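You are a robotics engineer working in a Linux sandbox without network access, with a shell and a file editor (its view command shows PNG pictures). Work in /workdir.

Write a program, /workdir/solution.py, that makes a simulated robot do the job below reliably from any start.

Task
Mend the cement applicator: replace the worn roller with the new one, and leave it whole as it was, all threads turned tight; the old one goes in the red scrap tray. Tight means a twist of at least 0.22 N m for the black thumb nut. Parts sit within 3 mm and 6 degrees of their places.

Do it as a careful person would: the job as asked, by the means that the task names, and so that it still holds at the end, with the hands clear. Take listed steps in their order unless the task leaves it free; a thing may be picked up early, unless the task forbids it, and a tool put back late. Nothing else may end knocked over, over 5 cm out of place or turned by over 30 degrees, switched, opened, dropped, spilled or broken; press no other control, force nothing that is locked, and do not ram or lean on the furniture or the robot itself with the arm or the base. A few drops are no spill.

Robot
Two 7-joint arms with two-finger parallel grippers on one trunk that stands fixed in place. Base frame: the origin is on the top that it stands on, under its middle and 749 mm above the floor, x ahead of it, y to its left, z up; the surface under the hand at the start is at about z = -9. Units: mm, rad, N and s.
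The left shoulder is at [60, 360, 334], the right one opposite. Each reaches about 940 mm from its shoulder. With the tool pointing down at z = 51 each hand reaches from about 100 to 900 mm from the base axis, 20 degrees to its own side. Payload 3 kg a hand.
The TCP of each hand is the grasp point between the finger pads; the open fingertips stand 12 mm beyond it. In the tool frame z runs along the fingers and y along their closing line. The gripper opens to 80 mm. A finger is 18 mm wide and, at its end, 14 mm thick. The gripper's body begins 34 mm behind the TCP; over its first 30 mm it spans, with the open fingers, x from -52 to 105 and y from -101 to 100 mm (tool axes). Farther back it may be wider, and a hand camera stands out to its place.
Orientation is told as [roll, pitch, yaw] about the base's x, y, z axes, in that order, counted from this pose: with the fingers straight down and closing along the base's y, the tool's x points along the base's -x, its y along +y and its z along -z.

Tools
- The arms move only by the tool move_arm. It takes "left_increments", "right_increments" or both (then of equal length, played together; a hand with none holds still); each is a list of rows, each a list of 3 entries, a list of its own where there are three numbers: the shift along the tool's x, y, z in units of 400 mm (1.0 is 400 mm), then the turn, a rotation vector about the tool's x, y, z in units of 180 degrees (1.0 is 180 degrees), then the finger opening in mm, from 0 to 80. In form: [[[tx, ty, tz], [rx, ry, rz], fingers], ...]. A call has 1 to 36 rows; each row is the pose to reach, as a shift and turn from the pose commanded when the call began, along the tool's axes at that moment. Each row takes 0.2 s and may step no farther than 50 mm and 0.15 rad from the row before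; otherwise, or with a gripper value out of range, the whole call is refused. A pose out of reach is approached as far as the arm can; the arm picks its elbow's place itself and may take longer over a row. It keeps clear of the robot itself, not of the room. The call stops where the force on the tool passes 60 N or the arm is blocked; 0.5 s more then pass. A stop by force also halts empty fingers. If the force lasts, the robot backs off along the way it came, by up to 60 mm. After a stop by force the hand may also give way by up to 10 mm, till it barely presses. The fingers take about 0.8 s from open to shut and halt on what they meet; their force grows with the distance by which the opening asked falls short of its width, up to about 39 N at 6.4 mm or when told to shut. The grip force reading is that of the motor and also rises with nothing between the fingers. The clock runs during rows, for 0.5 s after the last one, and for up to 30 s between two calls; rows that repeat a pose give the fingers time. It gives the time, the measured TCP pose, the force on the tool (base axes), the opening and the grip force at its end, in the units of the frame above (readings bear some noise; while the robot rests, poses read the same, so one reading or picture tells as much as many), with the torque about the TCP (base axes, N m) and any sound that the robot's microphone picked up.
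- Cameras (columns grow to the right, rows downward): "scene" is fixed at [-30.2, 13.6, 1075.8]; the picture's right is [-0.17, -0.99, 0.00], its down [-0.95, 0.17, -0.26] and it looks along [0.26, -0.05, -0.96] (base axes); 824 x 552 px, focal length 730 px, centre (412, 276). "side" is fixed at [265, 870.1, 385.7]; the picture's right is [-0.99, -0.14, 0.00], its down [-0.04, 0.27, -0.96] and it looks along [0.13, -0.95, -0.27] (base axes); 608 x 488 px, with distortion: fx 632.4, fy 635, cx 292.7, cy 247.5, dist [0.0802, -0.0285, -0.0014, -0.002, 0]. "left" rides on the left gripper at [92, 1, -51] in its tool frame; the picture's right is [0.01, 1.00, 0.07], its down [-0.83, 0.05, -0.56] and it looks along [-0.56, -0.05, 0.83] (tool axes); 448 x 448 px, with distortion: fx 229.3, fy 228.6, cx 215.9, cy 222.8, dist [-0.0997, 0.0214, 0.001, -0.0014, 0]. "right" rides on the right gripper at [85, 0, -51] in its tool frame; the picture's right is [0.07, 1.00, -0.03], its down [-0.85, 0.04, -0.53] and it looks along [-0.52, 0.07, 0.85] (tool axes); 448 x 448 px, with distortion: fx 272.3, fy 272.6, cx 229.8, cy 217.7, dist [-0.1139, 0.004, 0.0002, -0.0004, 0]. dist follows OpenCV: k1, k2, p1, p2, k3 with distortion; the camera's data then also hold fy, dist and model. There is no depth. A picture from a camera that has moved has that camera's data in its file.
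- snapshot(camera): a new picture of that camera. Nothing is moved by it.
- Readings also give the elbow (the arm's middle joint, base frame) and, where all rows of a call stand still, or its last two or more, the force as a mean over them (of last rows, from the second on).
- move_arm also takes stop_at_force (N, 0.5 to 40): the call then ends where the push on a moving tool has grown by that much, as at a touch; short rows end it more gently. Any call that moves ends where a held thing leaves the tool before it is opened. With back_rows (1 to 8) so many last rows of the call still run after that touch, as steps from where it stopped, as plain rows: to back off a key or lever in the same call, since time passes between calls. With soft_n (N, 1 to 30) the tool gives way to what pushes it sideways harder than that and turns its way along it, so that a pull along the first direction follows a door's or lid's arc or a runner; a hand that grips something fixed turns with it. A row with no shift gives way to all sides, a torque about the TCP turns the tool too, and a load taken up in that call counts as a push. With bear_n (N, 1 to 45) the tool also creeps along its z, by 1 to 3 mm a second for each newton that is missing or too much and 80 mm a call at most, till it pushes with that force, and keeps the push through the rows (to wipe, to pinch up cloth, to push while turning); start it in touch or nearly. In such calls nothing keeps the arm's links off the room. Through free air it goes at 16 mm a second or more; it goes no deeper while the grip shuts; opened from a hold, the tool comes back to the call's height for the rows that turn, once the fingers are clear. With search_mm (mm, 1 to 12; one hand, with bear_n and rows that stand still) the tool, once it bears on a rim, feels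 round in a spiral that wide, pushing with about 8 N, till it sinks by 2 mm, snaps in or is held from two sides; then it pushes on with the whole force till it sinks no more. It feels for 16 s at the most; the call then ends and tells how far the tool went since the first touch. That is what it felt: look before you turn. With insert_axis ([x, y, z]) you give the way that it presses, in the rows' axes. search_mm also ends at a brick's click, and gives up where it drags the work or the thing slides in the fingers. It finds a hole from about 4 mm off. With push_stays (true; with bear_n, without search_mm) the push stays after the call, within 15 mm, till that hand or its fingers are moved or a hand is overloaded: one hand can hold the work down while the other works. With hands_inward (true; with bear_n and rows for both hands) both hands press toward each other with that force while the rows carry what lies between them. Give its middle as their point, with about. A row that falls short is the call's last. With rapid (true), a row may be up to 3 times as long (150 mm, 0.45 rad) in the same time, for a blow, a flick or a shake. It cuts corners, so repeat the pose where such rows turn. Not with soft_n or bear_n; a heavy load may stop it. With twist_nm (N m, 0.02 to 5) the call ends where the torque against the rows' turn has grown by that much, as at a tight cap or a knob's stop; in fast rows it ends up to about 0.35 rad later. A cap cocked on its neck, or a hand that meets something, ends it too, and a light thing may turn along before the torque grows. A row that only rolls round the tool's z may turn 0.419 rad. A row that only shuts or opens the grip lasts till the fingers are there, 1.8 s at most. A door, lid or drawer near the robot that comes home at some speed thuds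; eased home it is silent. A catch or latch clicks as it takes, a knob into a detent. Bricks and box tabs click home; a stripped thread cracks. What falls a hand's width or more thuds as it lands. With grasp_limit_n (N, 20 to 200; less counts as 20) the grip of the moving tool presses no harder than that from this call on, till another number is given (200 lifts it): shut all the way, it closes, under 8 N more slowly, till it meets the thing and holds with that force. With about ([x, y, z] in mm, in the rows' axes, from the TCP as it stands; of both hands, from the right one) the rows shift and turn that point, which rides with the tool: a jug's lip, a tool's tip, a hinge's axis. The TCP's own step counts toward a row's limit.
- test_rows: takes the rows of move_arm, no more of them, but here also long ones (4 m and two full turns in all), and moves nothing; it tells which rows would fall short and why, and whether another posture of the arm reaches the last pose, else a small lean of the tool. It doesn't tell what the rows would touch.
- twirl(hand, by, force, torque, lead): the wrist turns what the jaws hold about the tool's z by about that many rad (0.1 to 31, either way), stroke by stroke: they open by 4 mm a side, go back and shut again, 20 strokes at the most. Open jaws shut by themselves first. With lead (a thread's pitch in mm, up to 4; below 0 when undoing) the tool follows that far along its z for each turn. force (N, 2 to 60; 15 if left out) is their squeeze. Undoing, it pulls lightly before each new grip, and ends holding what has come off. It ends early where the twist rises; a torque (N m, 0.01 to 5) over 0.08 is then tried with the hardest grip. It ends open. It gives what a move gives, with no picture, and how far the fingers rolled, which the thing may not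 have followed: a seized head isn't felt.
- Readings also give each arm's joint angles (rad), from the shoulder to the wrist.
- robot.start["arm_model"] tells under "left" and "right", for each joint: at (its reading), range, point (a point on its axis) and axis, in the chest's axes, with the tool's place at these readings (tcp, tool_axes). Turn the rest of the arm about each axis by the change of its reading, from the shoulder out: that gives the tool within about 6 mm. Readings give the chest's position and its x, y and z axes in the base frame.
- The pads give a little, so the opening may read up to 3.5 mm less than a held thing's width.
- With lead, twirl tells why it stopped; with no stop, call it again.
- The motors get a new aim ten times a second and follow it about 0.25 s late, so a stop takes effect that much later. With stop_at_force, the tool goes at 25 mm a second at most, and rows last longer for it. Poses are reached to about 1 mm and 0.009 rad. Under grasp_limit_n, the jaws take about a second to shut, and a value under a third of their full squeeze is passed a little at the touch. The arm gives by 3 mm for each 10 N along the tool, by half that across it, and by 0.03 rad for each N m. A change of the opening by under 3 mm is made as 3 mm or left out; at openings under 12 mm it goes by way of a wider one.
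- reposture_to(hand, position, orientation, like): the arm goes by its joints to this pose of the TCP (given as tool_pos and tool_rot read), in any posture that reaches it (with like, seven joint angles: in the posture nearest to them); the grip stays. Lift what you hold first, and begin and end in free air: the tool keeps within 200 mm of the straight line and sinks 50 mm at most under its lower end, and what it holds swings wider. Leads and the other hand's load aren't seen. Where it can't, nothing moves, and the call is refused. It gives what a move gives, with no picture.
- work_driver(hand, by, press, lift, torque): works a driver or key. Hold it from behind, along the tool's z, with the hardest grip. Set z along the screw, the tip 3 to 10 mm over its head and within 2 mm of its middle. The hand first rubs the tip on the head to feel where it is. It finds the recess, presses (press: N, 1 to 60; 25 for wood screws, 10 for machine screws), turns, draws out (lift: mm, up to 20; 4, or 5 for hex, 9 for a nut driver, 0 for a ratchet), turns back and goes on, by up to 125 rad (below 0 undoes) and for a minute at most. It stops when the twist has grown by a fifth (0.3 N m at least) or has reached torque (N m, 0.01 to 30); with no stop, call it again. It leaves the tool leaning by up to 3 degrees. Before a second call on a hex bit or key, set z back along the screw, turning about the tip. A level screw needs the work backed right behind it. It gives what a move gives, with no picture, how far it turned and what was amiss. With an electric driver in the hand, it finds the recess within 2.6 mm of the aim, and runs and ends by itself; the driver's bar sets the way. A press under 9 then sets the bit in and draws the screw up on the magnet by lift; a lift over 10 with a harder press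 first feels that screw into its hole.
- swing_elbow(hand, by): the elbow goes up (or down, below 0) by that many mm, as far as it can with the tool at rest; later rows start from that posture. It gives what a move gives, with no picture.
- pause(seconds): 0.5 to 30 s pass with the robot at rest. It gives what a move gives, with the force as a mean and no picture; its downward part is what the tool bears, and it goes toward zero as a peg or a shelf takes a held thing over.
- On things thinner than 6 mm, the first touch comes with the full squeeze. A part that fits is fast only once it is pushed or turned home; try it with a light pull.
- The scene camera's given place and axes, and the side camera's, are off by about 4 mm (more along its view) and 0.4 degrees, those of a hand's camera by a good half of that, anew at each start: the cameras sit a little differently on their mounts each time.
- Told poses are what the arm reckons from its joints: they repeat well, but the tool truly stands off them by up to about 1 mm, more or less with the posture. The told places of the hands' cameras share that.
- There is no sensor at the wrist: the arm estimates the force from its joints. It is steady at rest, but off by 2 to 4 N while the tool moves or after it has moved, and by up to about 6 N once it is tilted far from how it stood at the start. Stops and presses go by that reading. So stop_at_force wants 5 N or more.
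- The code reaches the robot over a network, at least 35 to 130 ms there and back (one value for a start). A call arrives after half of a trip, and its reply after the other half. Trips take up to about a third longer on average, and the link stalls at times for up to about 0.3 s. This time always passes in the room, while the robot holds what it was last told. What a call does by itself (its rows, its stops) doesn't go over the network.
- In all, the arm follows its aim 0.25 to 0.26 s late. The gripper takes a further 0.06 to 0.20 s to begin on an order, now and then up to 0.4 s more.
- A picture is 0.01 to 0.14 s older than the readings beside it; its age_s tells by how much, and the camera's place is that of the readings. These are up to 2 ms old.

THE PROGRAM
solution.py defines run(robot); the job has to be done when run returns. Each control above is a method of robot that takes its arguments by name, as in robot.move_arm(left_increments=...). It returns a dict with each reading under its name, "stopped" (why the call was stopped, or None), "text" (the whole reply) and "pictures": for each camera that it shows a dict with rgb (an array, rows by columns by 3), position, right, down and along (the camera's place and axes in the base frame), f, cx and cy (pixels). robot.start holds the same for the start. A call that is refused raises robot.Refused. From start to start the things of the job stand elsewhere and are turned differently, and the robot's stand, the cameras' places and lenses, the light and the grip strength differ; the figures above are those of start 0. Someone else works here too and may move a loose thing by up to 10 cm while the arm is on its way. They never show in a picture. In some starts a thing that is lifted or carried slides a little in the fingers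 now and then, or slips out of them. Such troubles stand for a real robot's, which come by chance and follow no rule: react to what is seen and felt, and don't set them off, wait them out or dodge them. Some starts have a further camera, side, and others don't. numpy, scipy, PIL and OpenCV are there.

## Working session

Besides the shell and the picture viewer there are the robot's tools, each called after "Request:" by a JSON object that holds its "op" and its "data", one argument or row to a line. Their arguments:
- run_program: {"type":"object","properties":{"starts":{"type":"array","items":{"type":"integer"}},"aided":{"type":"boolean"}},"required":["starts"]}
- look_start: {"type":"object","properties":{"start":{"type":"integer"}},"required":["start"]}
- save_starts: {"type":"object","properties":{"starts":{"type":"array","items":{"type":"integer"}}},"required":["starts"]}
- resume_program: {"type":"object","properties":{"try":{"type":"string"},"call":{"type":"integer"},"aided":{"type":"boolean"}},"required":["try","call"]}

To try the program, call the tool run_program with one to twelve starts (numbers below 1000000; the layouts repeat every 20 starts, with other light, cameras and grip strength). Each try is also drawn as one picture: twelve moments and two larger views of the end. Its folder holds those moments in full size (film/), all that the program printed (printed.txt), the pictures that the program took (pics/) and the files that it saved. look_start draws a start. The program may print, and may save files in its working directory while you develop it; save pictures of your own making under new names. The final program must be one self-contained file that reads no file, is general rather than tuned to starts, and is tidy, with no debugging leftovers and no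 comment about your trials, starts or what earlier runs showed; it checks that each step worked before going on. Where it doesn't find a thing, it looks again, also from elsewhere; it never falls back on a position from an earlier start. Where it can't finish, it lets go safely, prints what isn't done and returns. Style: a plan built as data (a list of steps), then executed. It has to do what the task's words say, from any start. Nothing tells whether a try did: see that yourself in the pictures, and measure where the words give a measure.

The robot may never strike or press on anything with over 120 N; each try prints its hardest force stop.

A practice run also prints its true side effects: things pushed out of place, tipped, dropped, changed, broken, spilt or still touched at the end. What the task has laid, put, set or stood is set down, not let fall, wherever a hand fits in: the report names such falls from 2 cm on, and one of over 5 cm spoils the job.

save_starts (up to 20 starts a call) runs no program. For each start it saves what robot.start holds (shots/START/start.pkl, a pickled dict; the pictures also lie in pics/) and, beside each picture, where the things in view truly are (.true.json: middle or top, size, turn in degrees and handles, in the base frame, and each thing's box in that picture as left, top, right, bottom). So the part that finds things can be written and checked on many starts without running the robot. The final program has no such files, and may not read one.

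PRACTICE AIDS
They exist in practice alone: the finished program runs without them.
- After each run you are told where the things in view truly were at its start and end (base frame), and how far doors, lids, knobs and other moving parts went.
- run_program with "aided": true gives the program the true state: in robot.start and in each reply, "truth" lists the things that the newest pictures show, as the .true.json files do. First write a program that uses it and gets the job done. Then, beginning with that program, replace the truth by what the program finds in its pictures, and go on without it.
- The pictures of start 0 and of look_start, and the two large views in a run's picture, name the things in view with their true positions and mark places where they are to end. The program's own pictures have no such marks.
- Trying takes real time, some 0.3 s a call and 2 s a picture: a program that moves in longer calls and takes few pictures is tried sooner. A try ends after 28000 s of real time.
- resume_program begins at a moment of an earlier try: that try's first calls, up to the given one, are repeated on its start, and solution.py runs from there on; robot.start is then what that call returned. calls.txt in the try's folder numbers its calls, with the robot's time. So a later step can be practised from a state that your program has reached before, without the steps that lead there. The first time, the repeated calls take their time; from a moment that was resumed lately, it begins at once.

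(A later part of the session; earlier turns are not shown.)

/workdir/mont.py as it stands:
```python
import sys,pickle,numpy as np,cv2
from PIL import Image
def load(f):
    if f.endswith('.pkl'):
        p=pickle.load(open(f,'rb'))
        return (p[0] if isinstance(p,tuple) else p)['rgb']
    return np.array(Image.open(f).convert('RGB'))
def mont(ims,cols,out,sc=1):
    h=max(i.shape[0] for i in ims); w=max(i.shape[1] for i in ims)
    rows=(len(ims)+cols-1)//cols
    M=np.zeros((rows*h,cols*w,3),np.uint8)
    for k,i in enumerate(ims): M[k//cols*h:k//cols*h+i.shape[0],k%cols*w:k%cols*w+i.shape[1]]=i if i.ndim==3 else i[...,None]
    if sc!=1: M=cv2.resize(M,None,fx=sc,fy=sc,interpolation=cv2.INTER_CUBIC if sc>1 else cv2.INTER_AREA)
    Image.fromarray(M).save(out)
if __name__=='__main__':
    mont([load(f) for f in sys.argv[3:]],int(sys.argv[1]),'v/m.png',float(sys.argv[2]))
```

```bash
cd /workdir; mkdir -p src; cat > src/a_head.py <<'E'
"""Replace the worn roller of the cement applicator.

The hand cameras are calibrated on the applicator itself.  Every part is found by its colour
and measured by fitting a solid model to the edges in the picture: where it lies, again in
the fingers, and once more in its new place.  Poses are 4 x 4 matrices; units are mm and rad.
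"""
import itertools
import math

import cv2
import numpy as np
from scipy import ndimage
from scipy.spatial.transform import Rotation

HANDS = ("left", "right")
SIDE = {"left": 1.0, "right": -1.0}


class Trouble(Exception):
    """A step did not come out as it should."""


class Dropped(Trouble):
    """The held part has left the fingers."""


# ---------------------------------------------------------------- poses

def shift(x=0.0, y=0.0, z=0.0):
    pose = np.eye(4)
    pose[:3, 3] = x, y, z
    return pose


def turn(x=0.0, y=0.0, z=0.0):
    pose = np.eye(4)
    pose[:3, :3] = cv2.Rodrigues(np.array([x, y, z], float))[0]
    return pose


def nudge(six):
    return shift(*six[:3]) @ turn(*six[3:6])


def inverse(pose):
    return np.linalg.inv(pose)


def apply(pose, points):
    return np.asarray(points, float) @ pose[:3, :3].T + pose[:3, 3]


def place_of(pose):
    return pose[:3, 3].copy()


def rotation_of(pose):
    return Rotation.from_matrix(pose[:3, :3]).as_rotvec()


def heading_of(pose):
    return math.atan2(pose[1, 0], pose[0, 0])


def wrap(angle):
    return (angle + math.pi) % (2 * math.pi) - math.pi


def length(vector):
    return float(np.linalg.norm(vector))


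DOWN = turn(y=math.pi)


def tool_pose(point, yaw, pitch=0.0):
    return shift(*point) @ turn(z=yaw) @ turn(y=pitch) @ DOWN


E
cat > src/d_arm.py <<'E'
# ---------------------------------------------------------------- arms

class Arm:
    """One arm: moves to poses in the base frame, and keeps its newest readings."""

    WRIST_MIDDLE = -0.785

    def __init__(self, robot, name):
        self.robot, self.name, self.side = robot, name, SIDE[name]
        self.reply = robot.start
        self.shoulder = np.array([60.0, 360.0 * self.side])
        self.aim = self.pose
        self.opening = 80.0
        self.eye = np.eye(4)
        self.holding = None

    def read(self, what):
        return self.reply[f"{self.name}_{what}"]

    @property
    def pose(self):
        pose = shift(*self.read("tool_pos"))
        pose[:3, :3] = Rotation.from_euler("xyz", self.read("tool_rot")).as_matrix()
        return pose @ DOWN

    @property
    def width(self):
        return self.read("gripper_width")

    def polar(self, pose):
        """A pose as reach, bearing and height from the shoulder, wrist angle and lean."""
        dx, dy = pose[:2, 3] - self.shoulder
        bearing = math.atan2(dy, dx)
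        _, _, qz, qw = Rotation.from_matrix((pose @ DOWN)[:3, :3]).as_quat()
        yaw = 2 * math.atan2(qz, qw)
        wrist = wrap(self.side * (yaw - bearing) - self.WRIST_MIDDLE) + self.WRIST_MIDDLE
        lean = rotation_of(turn(z=-yaw) @ pose @ DOWN)
        return np.array([math.hypot(dx, dy), bearing, pose[2, 3], wrist, *lean])

    def from_polar(self, values):
        reach, bearing, height, wrist = values[:4]
        x, y = self.shoulder + reach * np.array([math.cos(bearing), math.sin(bearing)])
        return shift(x, y, height) @ turn(z=bearing + self.side * wrist) @ turn(*values[4:]) @ DOWN

    def line(self, start, goal, pace):
        """Poses along a straight line, `pace` mm apart."""
        way = inverse(start) @ goal
        six = np.r_[place_of(way), rotation_of(way)]
        count = max(1, math.ceil(length(six[:3]) / pace), math.ceil(length(six[3:]) / 0.1))
        return [start @ nudge(six * k / count) for k in range(1, count + 1)]

    def arc(self, start, goal):
        """Poses that swing round the shoulder, keep the wrist in its range and ease in and out."""
        first, last = self.polar(start), self.polar(goal)
        change = last - first
        far = length([change[0], change[1] * max(first[0], last[0]), change[2]])
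        angle = abs(change[1] + self.side * change[3]) + length(change[4:])
        count = max(1, math.ceil(far / 28), math.ceil(angle / 0.09))
        shares = (1 - np.cos(np.linspace(0, math.pi, count + 1)[1:])) / 2
        return [self.from_polar(first + share * change) for share in shares]

    def rows(self, poses):
        steps = [inverse(self.aim) @ pose for pose in poses]
        return {f"{self.name}_increments": [
            [(place_of(step) / 400).tolist(), (rotation_of(step) / math.pi).tolist(),
             float(self.opening)] for step in steps]}

    def follow(self, poses, **options):
        """Go through the poses; gives the reason if the move was stopped."""
        for first in range(0, len(poses), 36):
            part = poses[first:first + 36]
            self.reply = self.robot.move_arm(**self.rows(part), **options)
            self.aim = part[-1]
            if self.reply["stopped"]:
                self.aim = self.pose
                return self.reply["stopped"]
        return None

    def route(self, goal, height):
        over_start = shift(z=max(0.0, height - self.aim[2, 3])) @ self.aim
        over_goal = shift(z=max(0.0, height - goal[2, 3])) @ goal
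        return (self.arc(self.aim, over_start) + self.arc(over_start, over_goal)
                + self.arc(over_goal, goal))

    def travel(self, goal, height):
        """Rise to `height`, cross over and come down on the goal."""
        return self.follow(self.route(goal, height) + [goal])


E
cat src/a_head.py src/d_arm.py > solution.py; cat >> solution.py <<'E'
import pickle
def run(robot):
    arms={h:Arm(robot,h) for h in HANDS}; out=[]
    def snap(a,tag,cam=None):
        r=robot.snapshot(camera=cam or a.name); out.append(dict(tag=tag,hand=cam or a.name,pic=r['pictures'][cam or a.name],tool=a.pose,width=a.width,truth=r['truth'],q=a.read('joint angles')))
        e=inverse(a.aim)@a.pose
        if length(place_of(e))>2 or length(rotation_of(e))>0.02 or a.reply['stopped']: print(tag,a.name,'off',place_of(e).round(1),rotation_of(e).round(2),a.reply['stopped'])
        return r['truth']
    for h,a in arms.items():
        a.travel(tool_pose([330,a.side*620,330],0),400)
    T=snap(a,'scene','scene')+robot.start['truth']
    w=[t for t in T if t['name']=='worn roller'][0]; s=w['size'][0]/188
    yaw=math.radians(w['yaw']+90); A=shift(w['centre'][0],w['centre'][1],w['centre'][2]-57*s)@turn(z=yaw)
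    n=[t for t in T if t['name']=='new roller'][0]
    for h,a in arms.items():
        k=a.side
        a.travel(tool_pose([430,k*130,400],0,0.55),330); snap(a,'over')
        for i,(x,y,z,yw,p) in enumerate([(20,0,215,0,0.5),(15,-74,135,0,0),(15,74,135,0,0),(0,0,190,-0.8,0),(0,-10,200,-1.57,0.4),(0,60,140,-1.57,0),(0,0,185,-2.4,0),(0,50,150,-3.1,0)]):
            a.travel(A@tool_pose([x,k*y,z],k*yw,p),0); snap(a,f'cal{i}')
        a.travel(tool_pose([400,k*130,300],0),300)
        for yy in (0,180):
            G=tool_pose(np.array(n['centre'])+[0,0,4],math.radians(n['yaw']+yy))
            ps=a.route(G,200); ps=ps[::-4][::-1]
            r=robot.test_rows(**a.rows(ps))
            print(h,yy,a.polar(G)[:4].round(2),len(ps),{q:v for q,v in r.items() if q not in('truth','pictures','text')} if yy==0 and h=='left' else '',r['text'],file=open('reach.txt','a'))
        c=np.array(n['centre']); d=c[:2]-a.shoulder; b=math.atan2(d[1],d[0]); rr=length(d)
        if rr<720:
            G=a.from_polar([max(rr+40,330),b,230,0,0,0.5,0]); a.travel(G,300); snap(a,'roller')
        a.travel(tool_pose([330,a.side*620,330],0),330)
    pickle.dump(out,open('views.pkl','wb'))
E
```

```text
(no output)
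```

Request:
{"op": "run_program", "data": {
  "starts": [0,10,15,6,16,4],
  "aided": true
}}

```text
start 0: the program ran to its end; ended at 116 s after 54 calls; force stops 0; side effects: none; picture: runs/009_start0/film.png
truly, at the start (base frame, mm): new roller middle [234.0, 221.0, 12.0], turned 39.0 degrees; bearing cap middle [336.0, 91.0, 62.0], turned -91.0 degrees; bearing cap middle [334.0, -58.0, 62.0], turned -91.0 degrees; black thumb nut middle [360.0, 91.0, 78.0], turned -91.0 degrees; black thumb nut middle [358.0, -58.0, 78.0], turned -91.0 degrees; worn roller middle [335.0, 17.0, 48.0], turned -91.0 degrees; applicator scrap top [329.0, -276.0, -5.0], turned -87.0 degrees; applicator leaflet middle [606.0, 49.0, 113.0], turned -91.0 degrees; sealed thinner tin middle [661.0, -460.0, 57.0], turned -8.0 degrees; roller rest middle [389.0, 248.0, 7.0], turned -74.0 degrees; red scrap tray middle [329.0, -276.0, 10.0], turned -87.0 degrees
truly, at the end (base frame, mm): new roller middle [234.0, 221.0, 12.0], turned 39.0 degrees; bearing cap middle [336.0, 91.0, 62.0], turned -91.0 degrees; bearing cap middle [334.0, -58.0, 62.0], turned -91.0 degrees; black thumb nut middle [360.0, 91.0, 78.0], turned -91.0 degrees; black thumb nut middle [358.0, -58.0, 78.0], turned -91.0 degrees; worn roller middle [335.0, 17.0, 48.0], turned -91.0 degrees; applicator scrap top [329.0, -276.0, -5.0], turned -87.0 degrees
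roller right off [ 40.1 -13.1 -57.6] [-0.02 -0.01  0.04] None

start 10: the program ran to its end; ended at 121 s after 54 calls; force stops 0; side effects: none; picture: runs/009_start10/film.png
truly, at the start (base frame, mm): new roller middle [95.0, 184.0, 19.0], turned 22.0 degrees; bearing cap middle [274.0, 89.0, 70.0], turned -95.0 degrees; bearing cap middle [261.0, -62.0, 70.0], turned -95.0 degrees; black thumb nut middle [298.0, 87.0, 87.0], turned 18.0 degrees; black thumb nut middle [285.0, -64.0, 86.0], turned -95.0 degrees; worn roller middle [268.0, 14.0, 55.0], turned -95.0 degrees; applicator scrap top [275.0, -271.0, 0.0], turned -101.0 degrees; applicator leaflet middle [545.0, -6.0, 140.0], turned -100.0 degrees; sealed thinner tin middle [644.0, -520.0, 61.0], turned 21.0 degrees; roller rest middle [272.0, 297.0, 19.0], turned -55.0 degrees
truly, at the end (base frame, mm): new roller middle [95.0, 184.0, 19.0], turned 22.0 degrees; bearing cap middle [274.0, 89.0, 70.0], turned -95.0 degrees; bearing cap middle [261.0, -62.0, 70.0], turned -95.0 degrees; black thumb nut middle [298.0, 87.0, 87.0], turned 18.0 degrees; black thumb nut middle [285.0, -64.0, 86.0], turned -95.0 degrees; worn roller middle [268.0, 14.0, 55.0], turned -95.0 degrees; applicator scrap top [275.0, -271.0, 0.0], turned -101.0 degrees; roller rest middle [272.0, 297.0, 19.0], turned -55.0 degrees
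roller right off [  81.6 -119.3  -34.9] [-0.16 -0.12  0.33] None

start 15: the program ran to its end; ended at 108 s after 54 calls; force stops 0; side effects: none; picture: runs/009_start15/film.png
truly, at the start (base frame, mm): new roller middle [404.0, 169.0, 14.0], turned -3.0 degrees; bearing cap middle [309.0, 101.0, 68.0], turned -93.0 degrees; bearing cap middle [301.0, -59.0, 68.0], turned -93.0 degrees; black thumb nut middle [335.0, 100.0, 86.0], turned -93.0 degrees; black thumb nut middle [326.0, -60.0, 87.0], turned -30.0 degrees; worn roller middle [305.0, 21.0, 53.0], turned -93.0 degrees; applicator scrap top [327.0, -242.0, -4.0], turned -103.0 degrees; applicator leaflet middle [672.0, -93.0, 131.0], turned -92.0 degrees; red scrap tray middle [327.0, -242.0, 12.0], turned -103.0 degrees; sealed thinner tin middle [691.0, -470.0, 59.0], turned 50.0 degrees; roller rest middle [371.0, 289.0, 10.0], turned -93.0 degrees
truly, at the end (base frame, mm): new roller middle [404.0, 169.0, 14.0], turned -3.0 degrees; bearing cap middle [309.0, 101.0, 68.0], turned -93.0 degrees; bearing cap middle [301.0, -59.0, 68.0], turned -93.0 degrees; black thumb nut middle [335.0, 100.0, 86.0], turned -93.0 degrees; black thumb nut middle [326.0, -60.0, 87.0], turned -30.0 degrees; worn roller middle [305.0, 21.0, 53.0], turned -93.0 degrees; applicator scrap top [327.0, -242.0, -4.0], turned -103.0 degrees; roller rest middle [371.0, 289.0, 10.0], turned -93.0 degrees; applicator leaflet middle [672.0, -93.0, 131.0], turned -92.0 degrees

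start 6: the program ran to its end; ended at 118 s after 54 calls; force stops 0; side effects: none; picture: runs/009_start6/film.png
truly, at the start (base frame, mm): new roller middle [204.0, 196.0, 14.0], turned -82.0 degrees; bearing cap middle [339.0, 3.0, 61.0], turned -85.0 degrees; bearing cap middle [351.0, -136.0, 61.0], turned -85.0 degrees; black thumb nut middle [361.0, 5.0, 76.0], turned -85.0 degrees; black thumb nut middle [374.0, -134.0, 76.0], turned -85.0 degrees; worn roller middle [345.0, -67.0, 48.0], turned -85.0 degrees; applicator scrap top [396.0, -347.0, -3.0], turned -90.0 degrees; applicator leaflet middle [677.0, -92.0, 134.0], turned -81.0 degrees; sealed thinner tin middle [760.0, -471.0, 60.0], turned 7.0 degrees; red scrap tray middle [396.0, -347.0, 12.0], turned -90.0 degrees; roller rest middle [334.0, 246.0, 10.0], turned -102.0 degrees
truly, at the end (base frame, mm): new roller middle [204.0, 196.0, 14.0], turned -82.0 degrees; bearing cap middle [339.0, 3.0, 61.0], turned -85.0 degrees; bearing cap middle [351.0, -136.0, 61.0], turned -85.0 degrees; black thumb nut middle [361.0, 5.0, 76.0], turned -85.0 degrees; black thumb nut middle [374.0, -134.0, 76.0], turned -85.0 degrees; worn roller middle [345.0, -67.0, 48.0], turned -85.0 degrees; applicator scrap top [396.0, -347.0, -3.0], turned -90.0 degrees
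roller right off [ 49.7 -35.7 -52.6] [-0.05 -0.04  0.1 ] None

start 16: the program ran to its end; ended at 122 s after 55 calls; force stops 0; side effects: none; picture: runs/009_start16/film.png
truly, at the start (base frame, mm): new roller middle [125.0, 162.0, 22.0], turned -79.0 degrees; bearing cap middle [298.0, 165.0, 73.0], turned -86.0 degrees; bearing cap middle [310.0, 11.0, 73.0], turned -86.0 degrees; black thumb nut middle [323.0, 167.0, 92.0], turned 57.0 degrees; black thumb nut middle [334.0, 13.0, 90.0], turned -86.0 degrees; worn roller middle [304.0, 88.0, 59.0], turned -86.0 degrees; applicator scrap top [368.0, -182.0, 3.0], turned -99.0 degrees; applicator leaflet middle [669.0, -2.0, 129.0], turned -84.0 degrees; roller rest middle [355.0, 332.0, 22.0], turned -79.0 degrees; sealed thinner tin middle [645.0, -367.0, 60.0], turned 77.0 degrees; red scrap tray middle [368.0, -182.0, 18.0], turned -99.0 degrees
truly, at the end (base frame, mm): new roller middle [125.0, 162.0, 22.0], turned -79.0 degrees; bearing cap middle [298.0, 165.0, 73.0], turned -86.0 degrees; bearing cap middle [310.0, 11.0, 73.0], turned -86.0 degrees; black thumb nut middle [323.0, 167.0, 92.0], turned 57.0 degrees; black thumb nut middle [334.0, 13.0, 90.0], turned -86.0 degrees; worn roller middle [304.0, 88.0, 59.0], turned -86.0 degrees; applicator scrap top [368.0, -182.0, 3.0], turned -99.0 degrees; roller rest middle [355.0, 332.0, 22.0], turned -79.0 degrees
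roller right off [ 65.  -85.  -44.2] [-0.11 -0.09  0.24] None

start 4: the program ran to its end; ended at 114 s after 54 calls; force stops 0; side effects: none; picture: runs/009_start4/film.png
truly, at the start (base frame, mm): new roller middle [236.0, 292.0, 19.0], turned 44.0 degrees; bearing cap middle [339.0, 129.0, 66.0], turned -96.0 degrees; bearing cap middle [325.0, -11.0, 66.0], turned -96.0 degrees; black thumb nut middle [362.0, 127.0, 82.0], turned -96.0 degrees; black thumb nut middle [347.0, -14.0, 82.0], turned 139.0 degrees; worn roller middle [332.0, 59.0, 53.0], turned -96.0 degrees; applicator scrap top [322.0, -232.0, 3.0], turned -94.0 degrees; applicator leaflet middle [567.0, 0.0, 130.0], turned -107.0 degrees; roller rest middle [442.0, 335.0, 14.0], turned -66.0 degrees; sealed thinner tin middle [617.0, -413.0, 63.0], turned -5.0 degrees
truly, at the end (base frame, mm): new roller middle [236.0, 292.0, 19.0], turned 44.0 degrees; bearing cap middle [339.0, 129.0, 66.0], turned -96.0 degrees; bearing cap middle [325.0, -11.0, 66.0], turned -96.0 degrees; black thumb nut middle [362.0, 127.0, 82.0], turned -96.0 degrees; black thumb nut middle [347.0, -14.0, 82.0], turned 139.0 degrees; worn roller middle [332.0, 59.0, 53.0], turned -96.0 degrees; applicator scrap top [322.0, -232.0, 3.0], turned -94.0 degrees; red scrap tray middle [322.0, -232.0, 20.0], turned -94.0 degrees; applicator leaflet middle [567.0, 0.0, 130.0], turned -107.0 degrees; waist insert middle [100.0, -155.0, 5.0], turned -100.0 degrees; roller rest middle [442.0, 335.0, 14.0], turned -66.0 degrees
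roller right off [ 63.8 -48.5 -44.8] [-0.07 -0.05  0.12] None
```

```bash
cd /workdir; ls runs; cat runs/*start10/reach.txt | cut -c1-900
```

```text
002_start0
003_start0
004_start0
005_start0
006_start0
007_start0
008_start0
009_start0
009_start10
009_start15
009_start16
009_start4
009_start6
left 0 [179.45  -1.37  23.     1.76] 6 {'stopped': None, 'left hand would fall short': 'row 4, 5, 6 (row 4: joint 2, 4 at its end (1 is at the shoulder); short by 68.0 mm and 0.087 rad; no clear posture reaches the last pose from here; it does with the tool turned by [0.489, 0.192, 0.0] rad about the base axes)'} left hand would fall short: row 4, 5, 6 (row 4: joint 2, 4 at its end (1 is at the shoulder); short by 68.0 mm and 0.087 rad; no clear posture reaches the last pose from here; it does with the tool turned by [0.489, 0.192, 0.0] rad about the base axes)
left 180 [179.45  -1.37  23.    -1.38] 10  left hand would fall short: row 6, 7, 8, 9, 10 (row 6: joint 2, 4 at its end (1 is at the shoulder); short by 13.0 mm and 0.105 rad; no clear posture reaches the last pose from here; it does with the tool turned by [0.489, 0.192, 0.0] rad about the base axes)
right 0 [545.12   1.51  23.     1.12] 7  right hand would fall short: row 4, 5, 6, 7 (row 4: the arm would meet the other arm; short by 6.0 mm and 0.0 rad; no clear posture reaches the last pose from here; it does with the tool turned by [0.489, 0.192, 0.0] rad about the base axes)
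right 180 [545.12   1.51  23.    -2.02] 12  right hand would fall short: row 8, 9, 10, 11, 12 (row 8: the arm would meet the other arm; short by 11.0 mm and 0.087 rad; no clear posture reaches the last pose from here; it does with the tool turned by [0.489, 0.192, 0.0] rad about the base axes)
```

```bash
cd /workdir; for s in 0 15 6 16 4; do echo $s; sed -E 's/\{.*\}//; s/\(1 is at the shoulder\)//; s/(left|right) hand would fall short//; s/about the base axes//; s/no clear posture reaches the last pose from here/NOPOST/' runs/009_start$s/reach.txt | cut -c1-260; done
python3 -c "
from mont import *
V=pickle.load(open('runs/009_start10/views.pkl','rb'));W=pickle.load(open('runs/009_start15/views.pkl','rb'))
print([v['tag'] for v in V])
mont([v['pic']['rgb'] for v in V[1:11]+[W[10],V[11]]],4,'v/m.png',0.85)"
```

```text
0
left 0 [222.7   -0.67  16.     1.35] 4  : row 2, 3, 4 (row 2: joint 2, 4 at its end ; short by 12.0 mm and 0.035 rad; another posture of the arm reaches the last pose)
left 180 [222.7   -0.67  16.    -1.79] 9  : row 6, 7, 8, 9 (row 6: joint 2, 4 at its end ; short by 4.0 mm and 0.017 rad; another posture of the arm reaches the last pose)
right 0 [6.065e+02 1.280e+00 1.600e+01 6.000e-01] 7  every row is in reach
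right 180 [606.5    1.28  16.    -2.54] 13  : row 9, 10, 11, 12, 13 (row 9: the arm would meet the robot's body; short by 11.0 mm and 1.414 rad; another posture of the arm reaches the last pose)
15
left 0 [393.47  -0.51  18.     0.45] 3  every row is in reach
left 180 [393.47  -0.51  18.    -2.69] 11  : row 9, 10, 11 (row 9: the arm would meet the robot's body; short by 0.0 mm and 0.733 rad; another posture of the arm reaches the last pose)
right 0 [631.01   0.99  18.     1.05] 6  every row is in reach
right 180 [631.01   0.99  18.    -2.1 ] 11  every row is in reach
6
left 0 [218.25  -0.85  18.    -0.58] 6  : row 4, 5, 6 (row 4: joint 2, 4 at its end ; short by 23.0 mm and 0.14 rad; another posture of the arm reaches the last pose)
left 180 [218.25  -0.85  18.    -3.72] 15  : row 9, 10, 11, 12, 13, 14, 15 (row 9: joint 2, 7 at its end ; short by 4.0 mm and 0.611 rad; another posture of the arm reaches the last pose)
right 0 [574.34   1.32  18.    -3.53] 16  : row 9, 10, 11, 12, 13, 14, 15, 16 (row 9: the arm would meet the robot's body; short by 11.0 mm and 1.326 rad; another posture of the arm reaches the last pose)
right 180 [ 5.7434e+02  1.3200e+00  1.8000e+01 -3.9000e-01] 7  every row is in reach
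16
left 0 [ 2.084e+02 -1.250e+00  2.600e+01 -1.300e-01] 6  : row 4, 5, 6 (row 4: joint 2, 4 at its end ; short by 38.0 mm and 0.175 rad; NOPOST; it does with the tool turned by [0.14, 0.209, 0.0] rad )
left 180 [208.4   -1.25  26.    -3.27] 15  : row 9, 10, 11, 12, 13, 14, 15 (row 9: joint 2, 7 at its end ; short by 7.0 mm and 0.96 rad; another posture of the arm reaches the last pose)
right 0 [526.03   1.45  26.    -3.46] 16  : row 9, 10, 11, 12, 13, 14, 15, 16 (row 9: the arm would meet the robot's body; short by 11.0 mm and 1.309 rad; NOPOST; it does with the tool turned by [0.14, 0.209, 0.0] rad )
right 180 [ 5.2603e+02  1.4500e+00  2.6000e+01 -3.2000e-01] 7  every row is in reach
4
left 0 [188.68  -0.37  23.     1.14] 5  : row 3, 4, 5 (row 3: joint 2, 4 at its end ; short by 46.0 mm and 0.14 rad; NOPOST; it does with the tool turned by [-0.175, 0.192, 0.0] rad )
left 180 [188.68  -0.37  23.    -2.  ] 9  : row 6, 7, 8, 9 (row 6: joint 2, 4 at its end ; short by 32.0 mm and 0.279 rad; NOPOST; it does with the tool turned by [0.192, 0.175, 0.0] rad )
right 0 [6.7534e+02 1.3100e+00 2.3000e+01 5.4000e-01] 7  : row 7 (row 7: the arm would meet the robot's body; short by 92.0 mm and 0.0 rad; NOPOST; it does with the tool turned by [-0.175, 0.192, 0.0] rad )
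right 180 [675.34   1.31  23.    -2.6 ] 13  : row 9, 10, 11, 12, 13 (row 9: the arm would meet the other arm; short by 15.0 mm and 1.606 rad; NOPOST; it does with the tool turned by [0.192, 0.175, 0.0] rad )
['scene', 'over', 'cal0', 'cal1', 'cal2', 'cal3', 'cal4', 'cal5', 'cal6', 'cal7', 'roller', 'over', 'cal0', 'cal1', 'cal2', 'cal3', 'cal4', 'cal5', 'cal6', 'cal7', 'roller']
```

View /workdir/v/m.png

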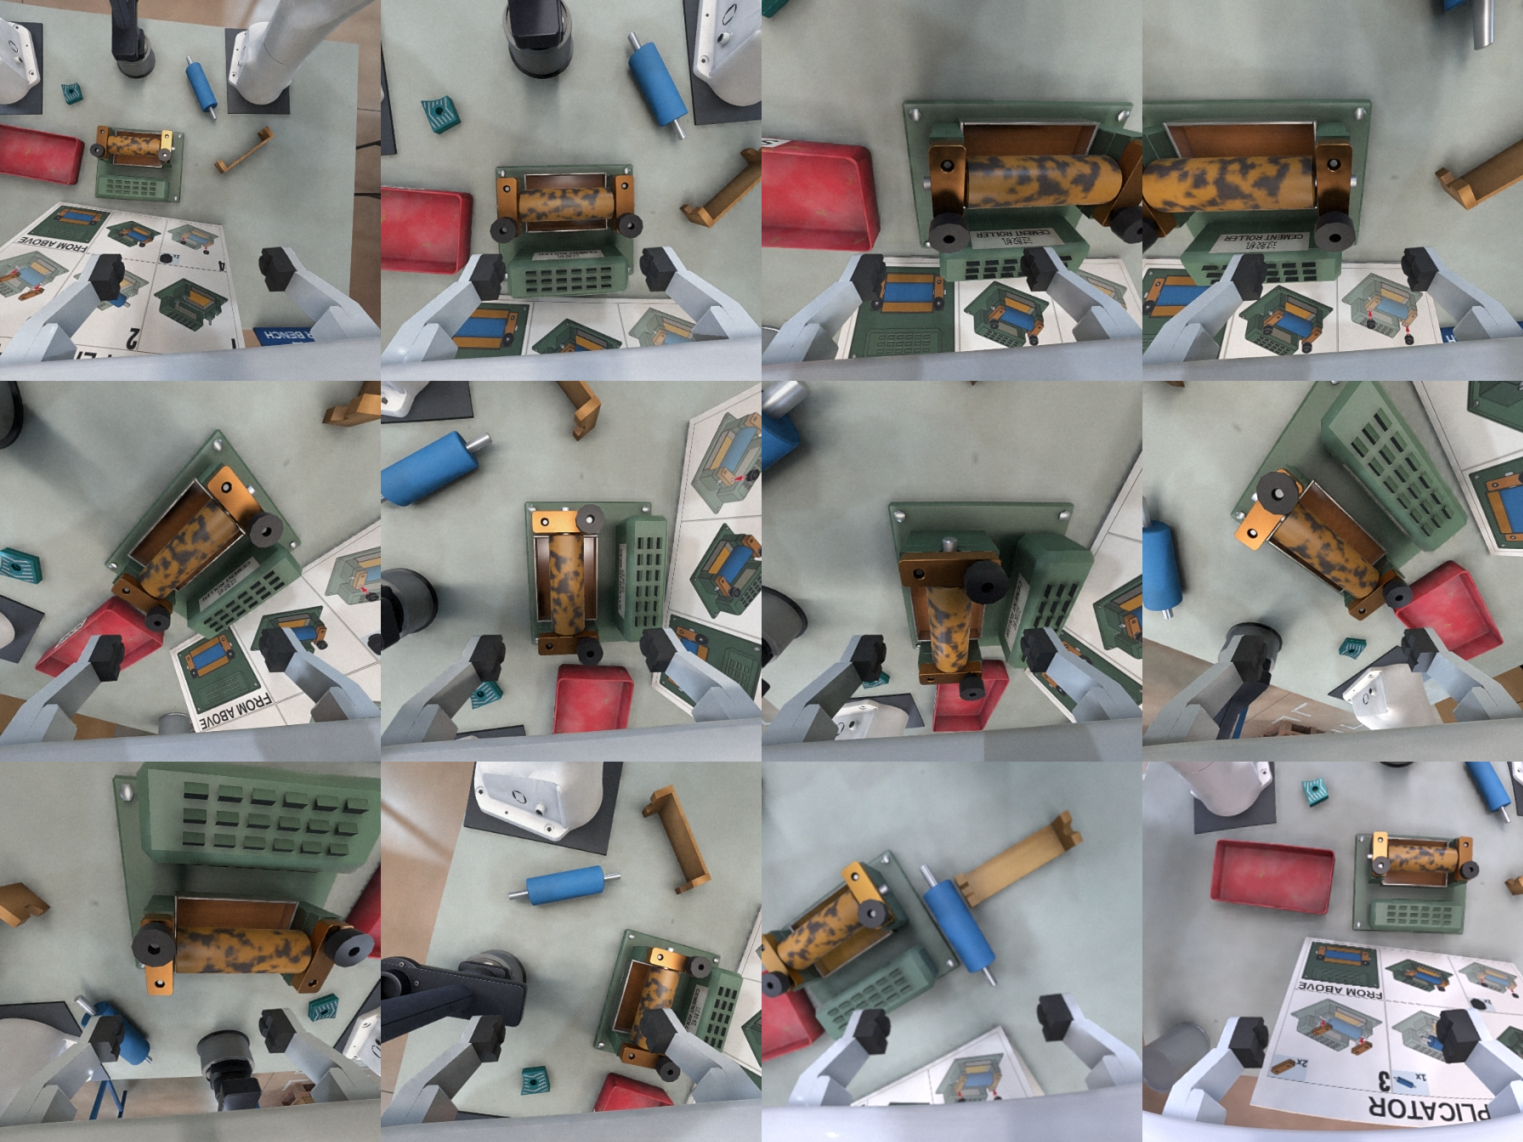

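```bash
cd /workdir; cat src/a_head.py src/d_arm.py > solution.py; cat >> solution.py <<'E'
import pickle
def run(robot):
    L,R=[Arm(robot,h) for h in HANDS]; out=[]
    L.travel(tool_pose([400,150,330],0),400)
    R.travel(tool_pose([400,-120,400],1.57,-0.9),400)
    for yaw,w in((0,60),(-1.57,60)):
        L.opening=w; L.travel(tool_pose([400,100,330],yaw),0)
        out.append((robot.snapshot(camera='right')['pictures']['right'],L.pose))
    pickle.dump(out,open('views.pkl','wb'))
E
python3 - <<'E'
exec(open('src/a_head.py').read())
import pickle,json,glob
P=[]
for i in range(20):
    d=pickle.load(open(f'shots/{i}/start.pkl','rb'))
    for h in HANDS:
        p=d['pictures'][h]; T=tool_pose(d[h+'_tool_pos'],0); assert max(map(abs,d[h+'_tool_rot']))<0.01
        P.append([*apply(inverse(T),p['position']),*(T[:3,:3].T@p['along']),p['f'],*p['dist'][:2]])
    t=[t for t in json.load(open(f'shots/{i}/pics/000_scene.true.json'))['things'] if t['name'] in('red scrap tray','worn roller','roller rest')]
    print(i,[[int(v) for v in q['size']] for q in t],end='; ')
P=np.array(P); np.set_printoptions(suppress=True,precision=2); print();print(P.min(0),P.max(0),sep='\n')
E
```

```text
0 [[188, 44, 44], [167, 44, 34], [244, 139, 40]]; 1 [[194, 45, 45], [171, 45, 35], [225, 124, 42]]; 2 [[185, 43, 43], [163, 43, 33], [254, 129, 39]]; 3 [[195, 45, 45], [227, 122, 41], [172, 45, 35]]; 4 [[179, 41, 41], [158, 41, 32]]; 5 [[204, 47, 47], [247, 126, 38], [180, 47, 36]]; 6 [[177, 41, 41], [235, 130, 37], [156, 41, 32]]; 7 [[184, 43, 43], [163, 43, 33], [252, 140, 42]]; 8 [[185, 43, 43], [235, 133, 40]]; 9 [[188, 43, 43], [166, 43, 34]]; 10 [[192, 45, 45], [170, 45, 34]]; 11 [[185, 43, 43], [163, 43, 33], [251, 134, 43]]; 12 [[194, 45, 45], [172, 45, 35], [224, 139, 42]]; 13 [[176, 41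, 41], [156, 41, 32], [251, 130, 38]]; 14 [[188, 43, 43], [223, 139, 37], [166, 43, 34]]; 15 [[203, 47, 47], [249, 140, 42], [180, 47, 36]]; 16 [[196, 45, 45], [173, 45, 35], [247, 121, 38]]; 17 [[194, 45, 45], [172, 45, 35]]; 18 [[187, 43, 43], [165, 43, 33], [224, 135, 43]]; 19 [[198, 46, 46], [236, 137, 40], [175, 46, 35]]; 
[ 81.1   -5.4  -55.3   -0.63  -0.07   0.77 187.5   -0.11  -0.  ]
[ 93.     5.1  -48.7   -0.49   0.07   0.87 275.3   -0.04   0.04]
```

Request:
{"op": "run_program", "data": {
  "starts": [0],
  "aided": true
}}

```text
start 0: the program ran to its end; ended at 18 s after 6 calls; force stops 0; side effects: none; picture: runs/010_start0/film.png
truly, at the start (base frame, mm): new roller middle [234.0, 221.0, 12.0], turned 39.0 degrees; bearing cap middle [336.0, 91.0, 62.0], turned -91.0 degrees; bearing cap middle [334.0, -58.0, 62.0], turned -91.0 degrees; black thumb nut middle [360.0, 91.0, 78.0], turned -91.0 degrees; black thumb nut middle [358.0, -58.0, 78.0], turned -91.0 degrees; worn roller middle [335.0, 17.0, 48.0], turned -91.0 degrees; applicator scrap top [329.0, -276.0, -5.0], turned -87.0 degrees; applicator leaflet middle [606.0, 49.0, 113.0], turned -91.0 degrees; sealed thinner tin middle [661.0, -460.0, 57.0], turned -8.0 degrees; roller rest middle [389.0, 248.0, 7.0], turned -74.0 degrees; red scrap tray middle [329.0, -276.0, 10.0], turned -87.0 degrees
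truly, at the end (base frame, mm): new roller middle [234.0, 221.0, 12.0], turned 39.0 degrees; bearing cap middle [336.0, 91.0, 62.0], turned -91.0 degrees; bearing cap middle [334.0, -58.0, 62.0], turned -91.0 degrees; black thumb nut middle [360.0, 91.0, 78.0], turned -91.0 degrees; black thumb nut middle [358.0, -58.0, 78.0], turned -91.0 degrees; worn roller middle [335.0, 17.0, 48.0], turned -91.0 degrees; applicator scrap top [329.0, -276.0, -5.0], turned -87.0 degrees; applicator leaflet middle [606.0, 49.0, 113.0], turned -91.0 degrees; roller rest middle [389.0, 248.0, 7.0], turned -74.0 degrees; red scrap tray middle [329.0, -276.0, 10.0], turned -87.0 degrees
```

```bash
cd /workdir; python3 - <<'E'
exec(open('src/a_head.py').read())
from mont import *
V=pickle.load(open('runs/010_start0/views.pkl','rb')); ims=[]
for k,(p,T) in enumerate(V):
    a,b=np.meshgrid(np.arange(-140,140,0.5),np.arange(-200,30,0.5))
    Q=np.stack([a,0*a,b] if k==0 else [0*a,a,b],-1).reshape(-1,3)
    C=(apply(T,Q)-p['position'])@np.array([p['right'],p['down'],p['along']]).T
    uv=cv2.projectPoints(C,np.zeros(3),np.zeros(3),np.array([[p['f'],0,p['cx']],[0,p['fy'],p['cy']],[0,0,1]]),p['dist'])[0].reshape(*a.shape,2).astype(np.float32)
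    im=cv2.remap(p['rgb'],uv,None,cv2.INTER_CUBIC)
    for x in range(0,560,40):
        for y in range(0,460,40): im[max(y-1,0):y+2,max(x-1,0):x+2]=(255,255,0) if (x,y)!=(280,400) else (255,0,0)
    ims.append(im)
mont(ims,2,'v/m.png')
E
```

```text
(no output)
```

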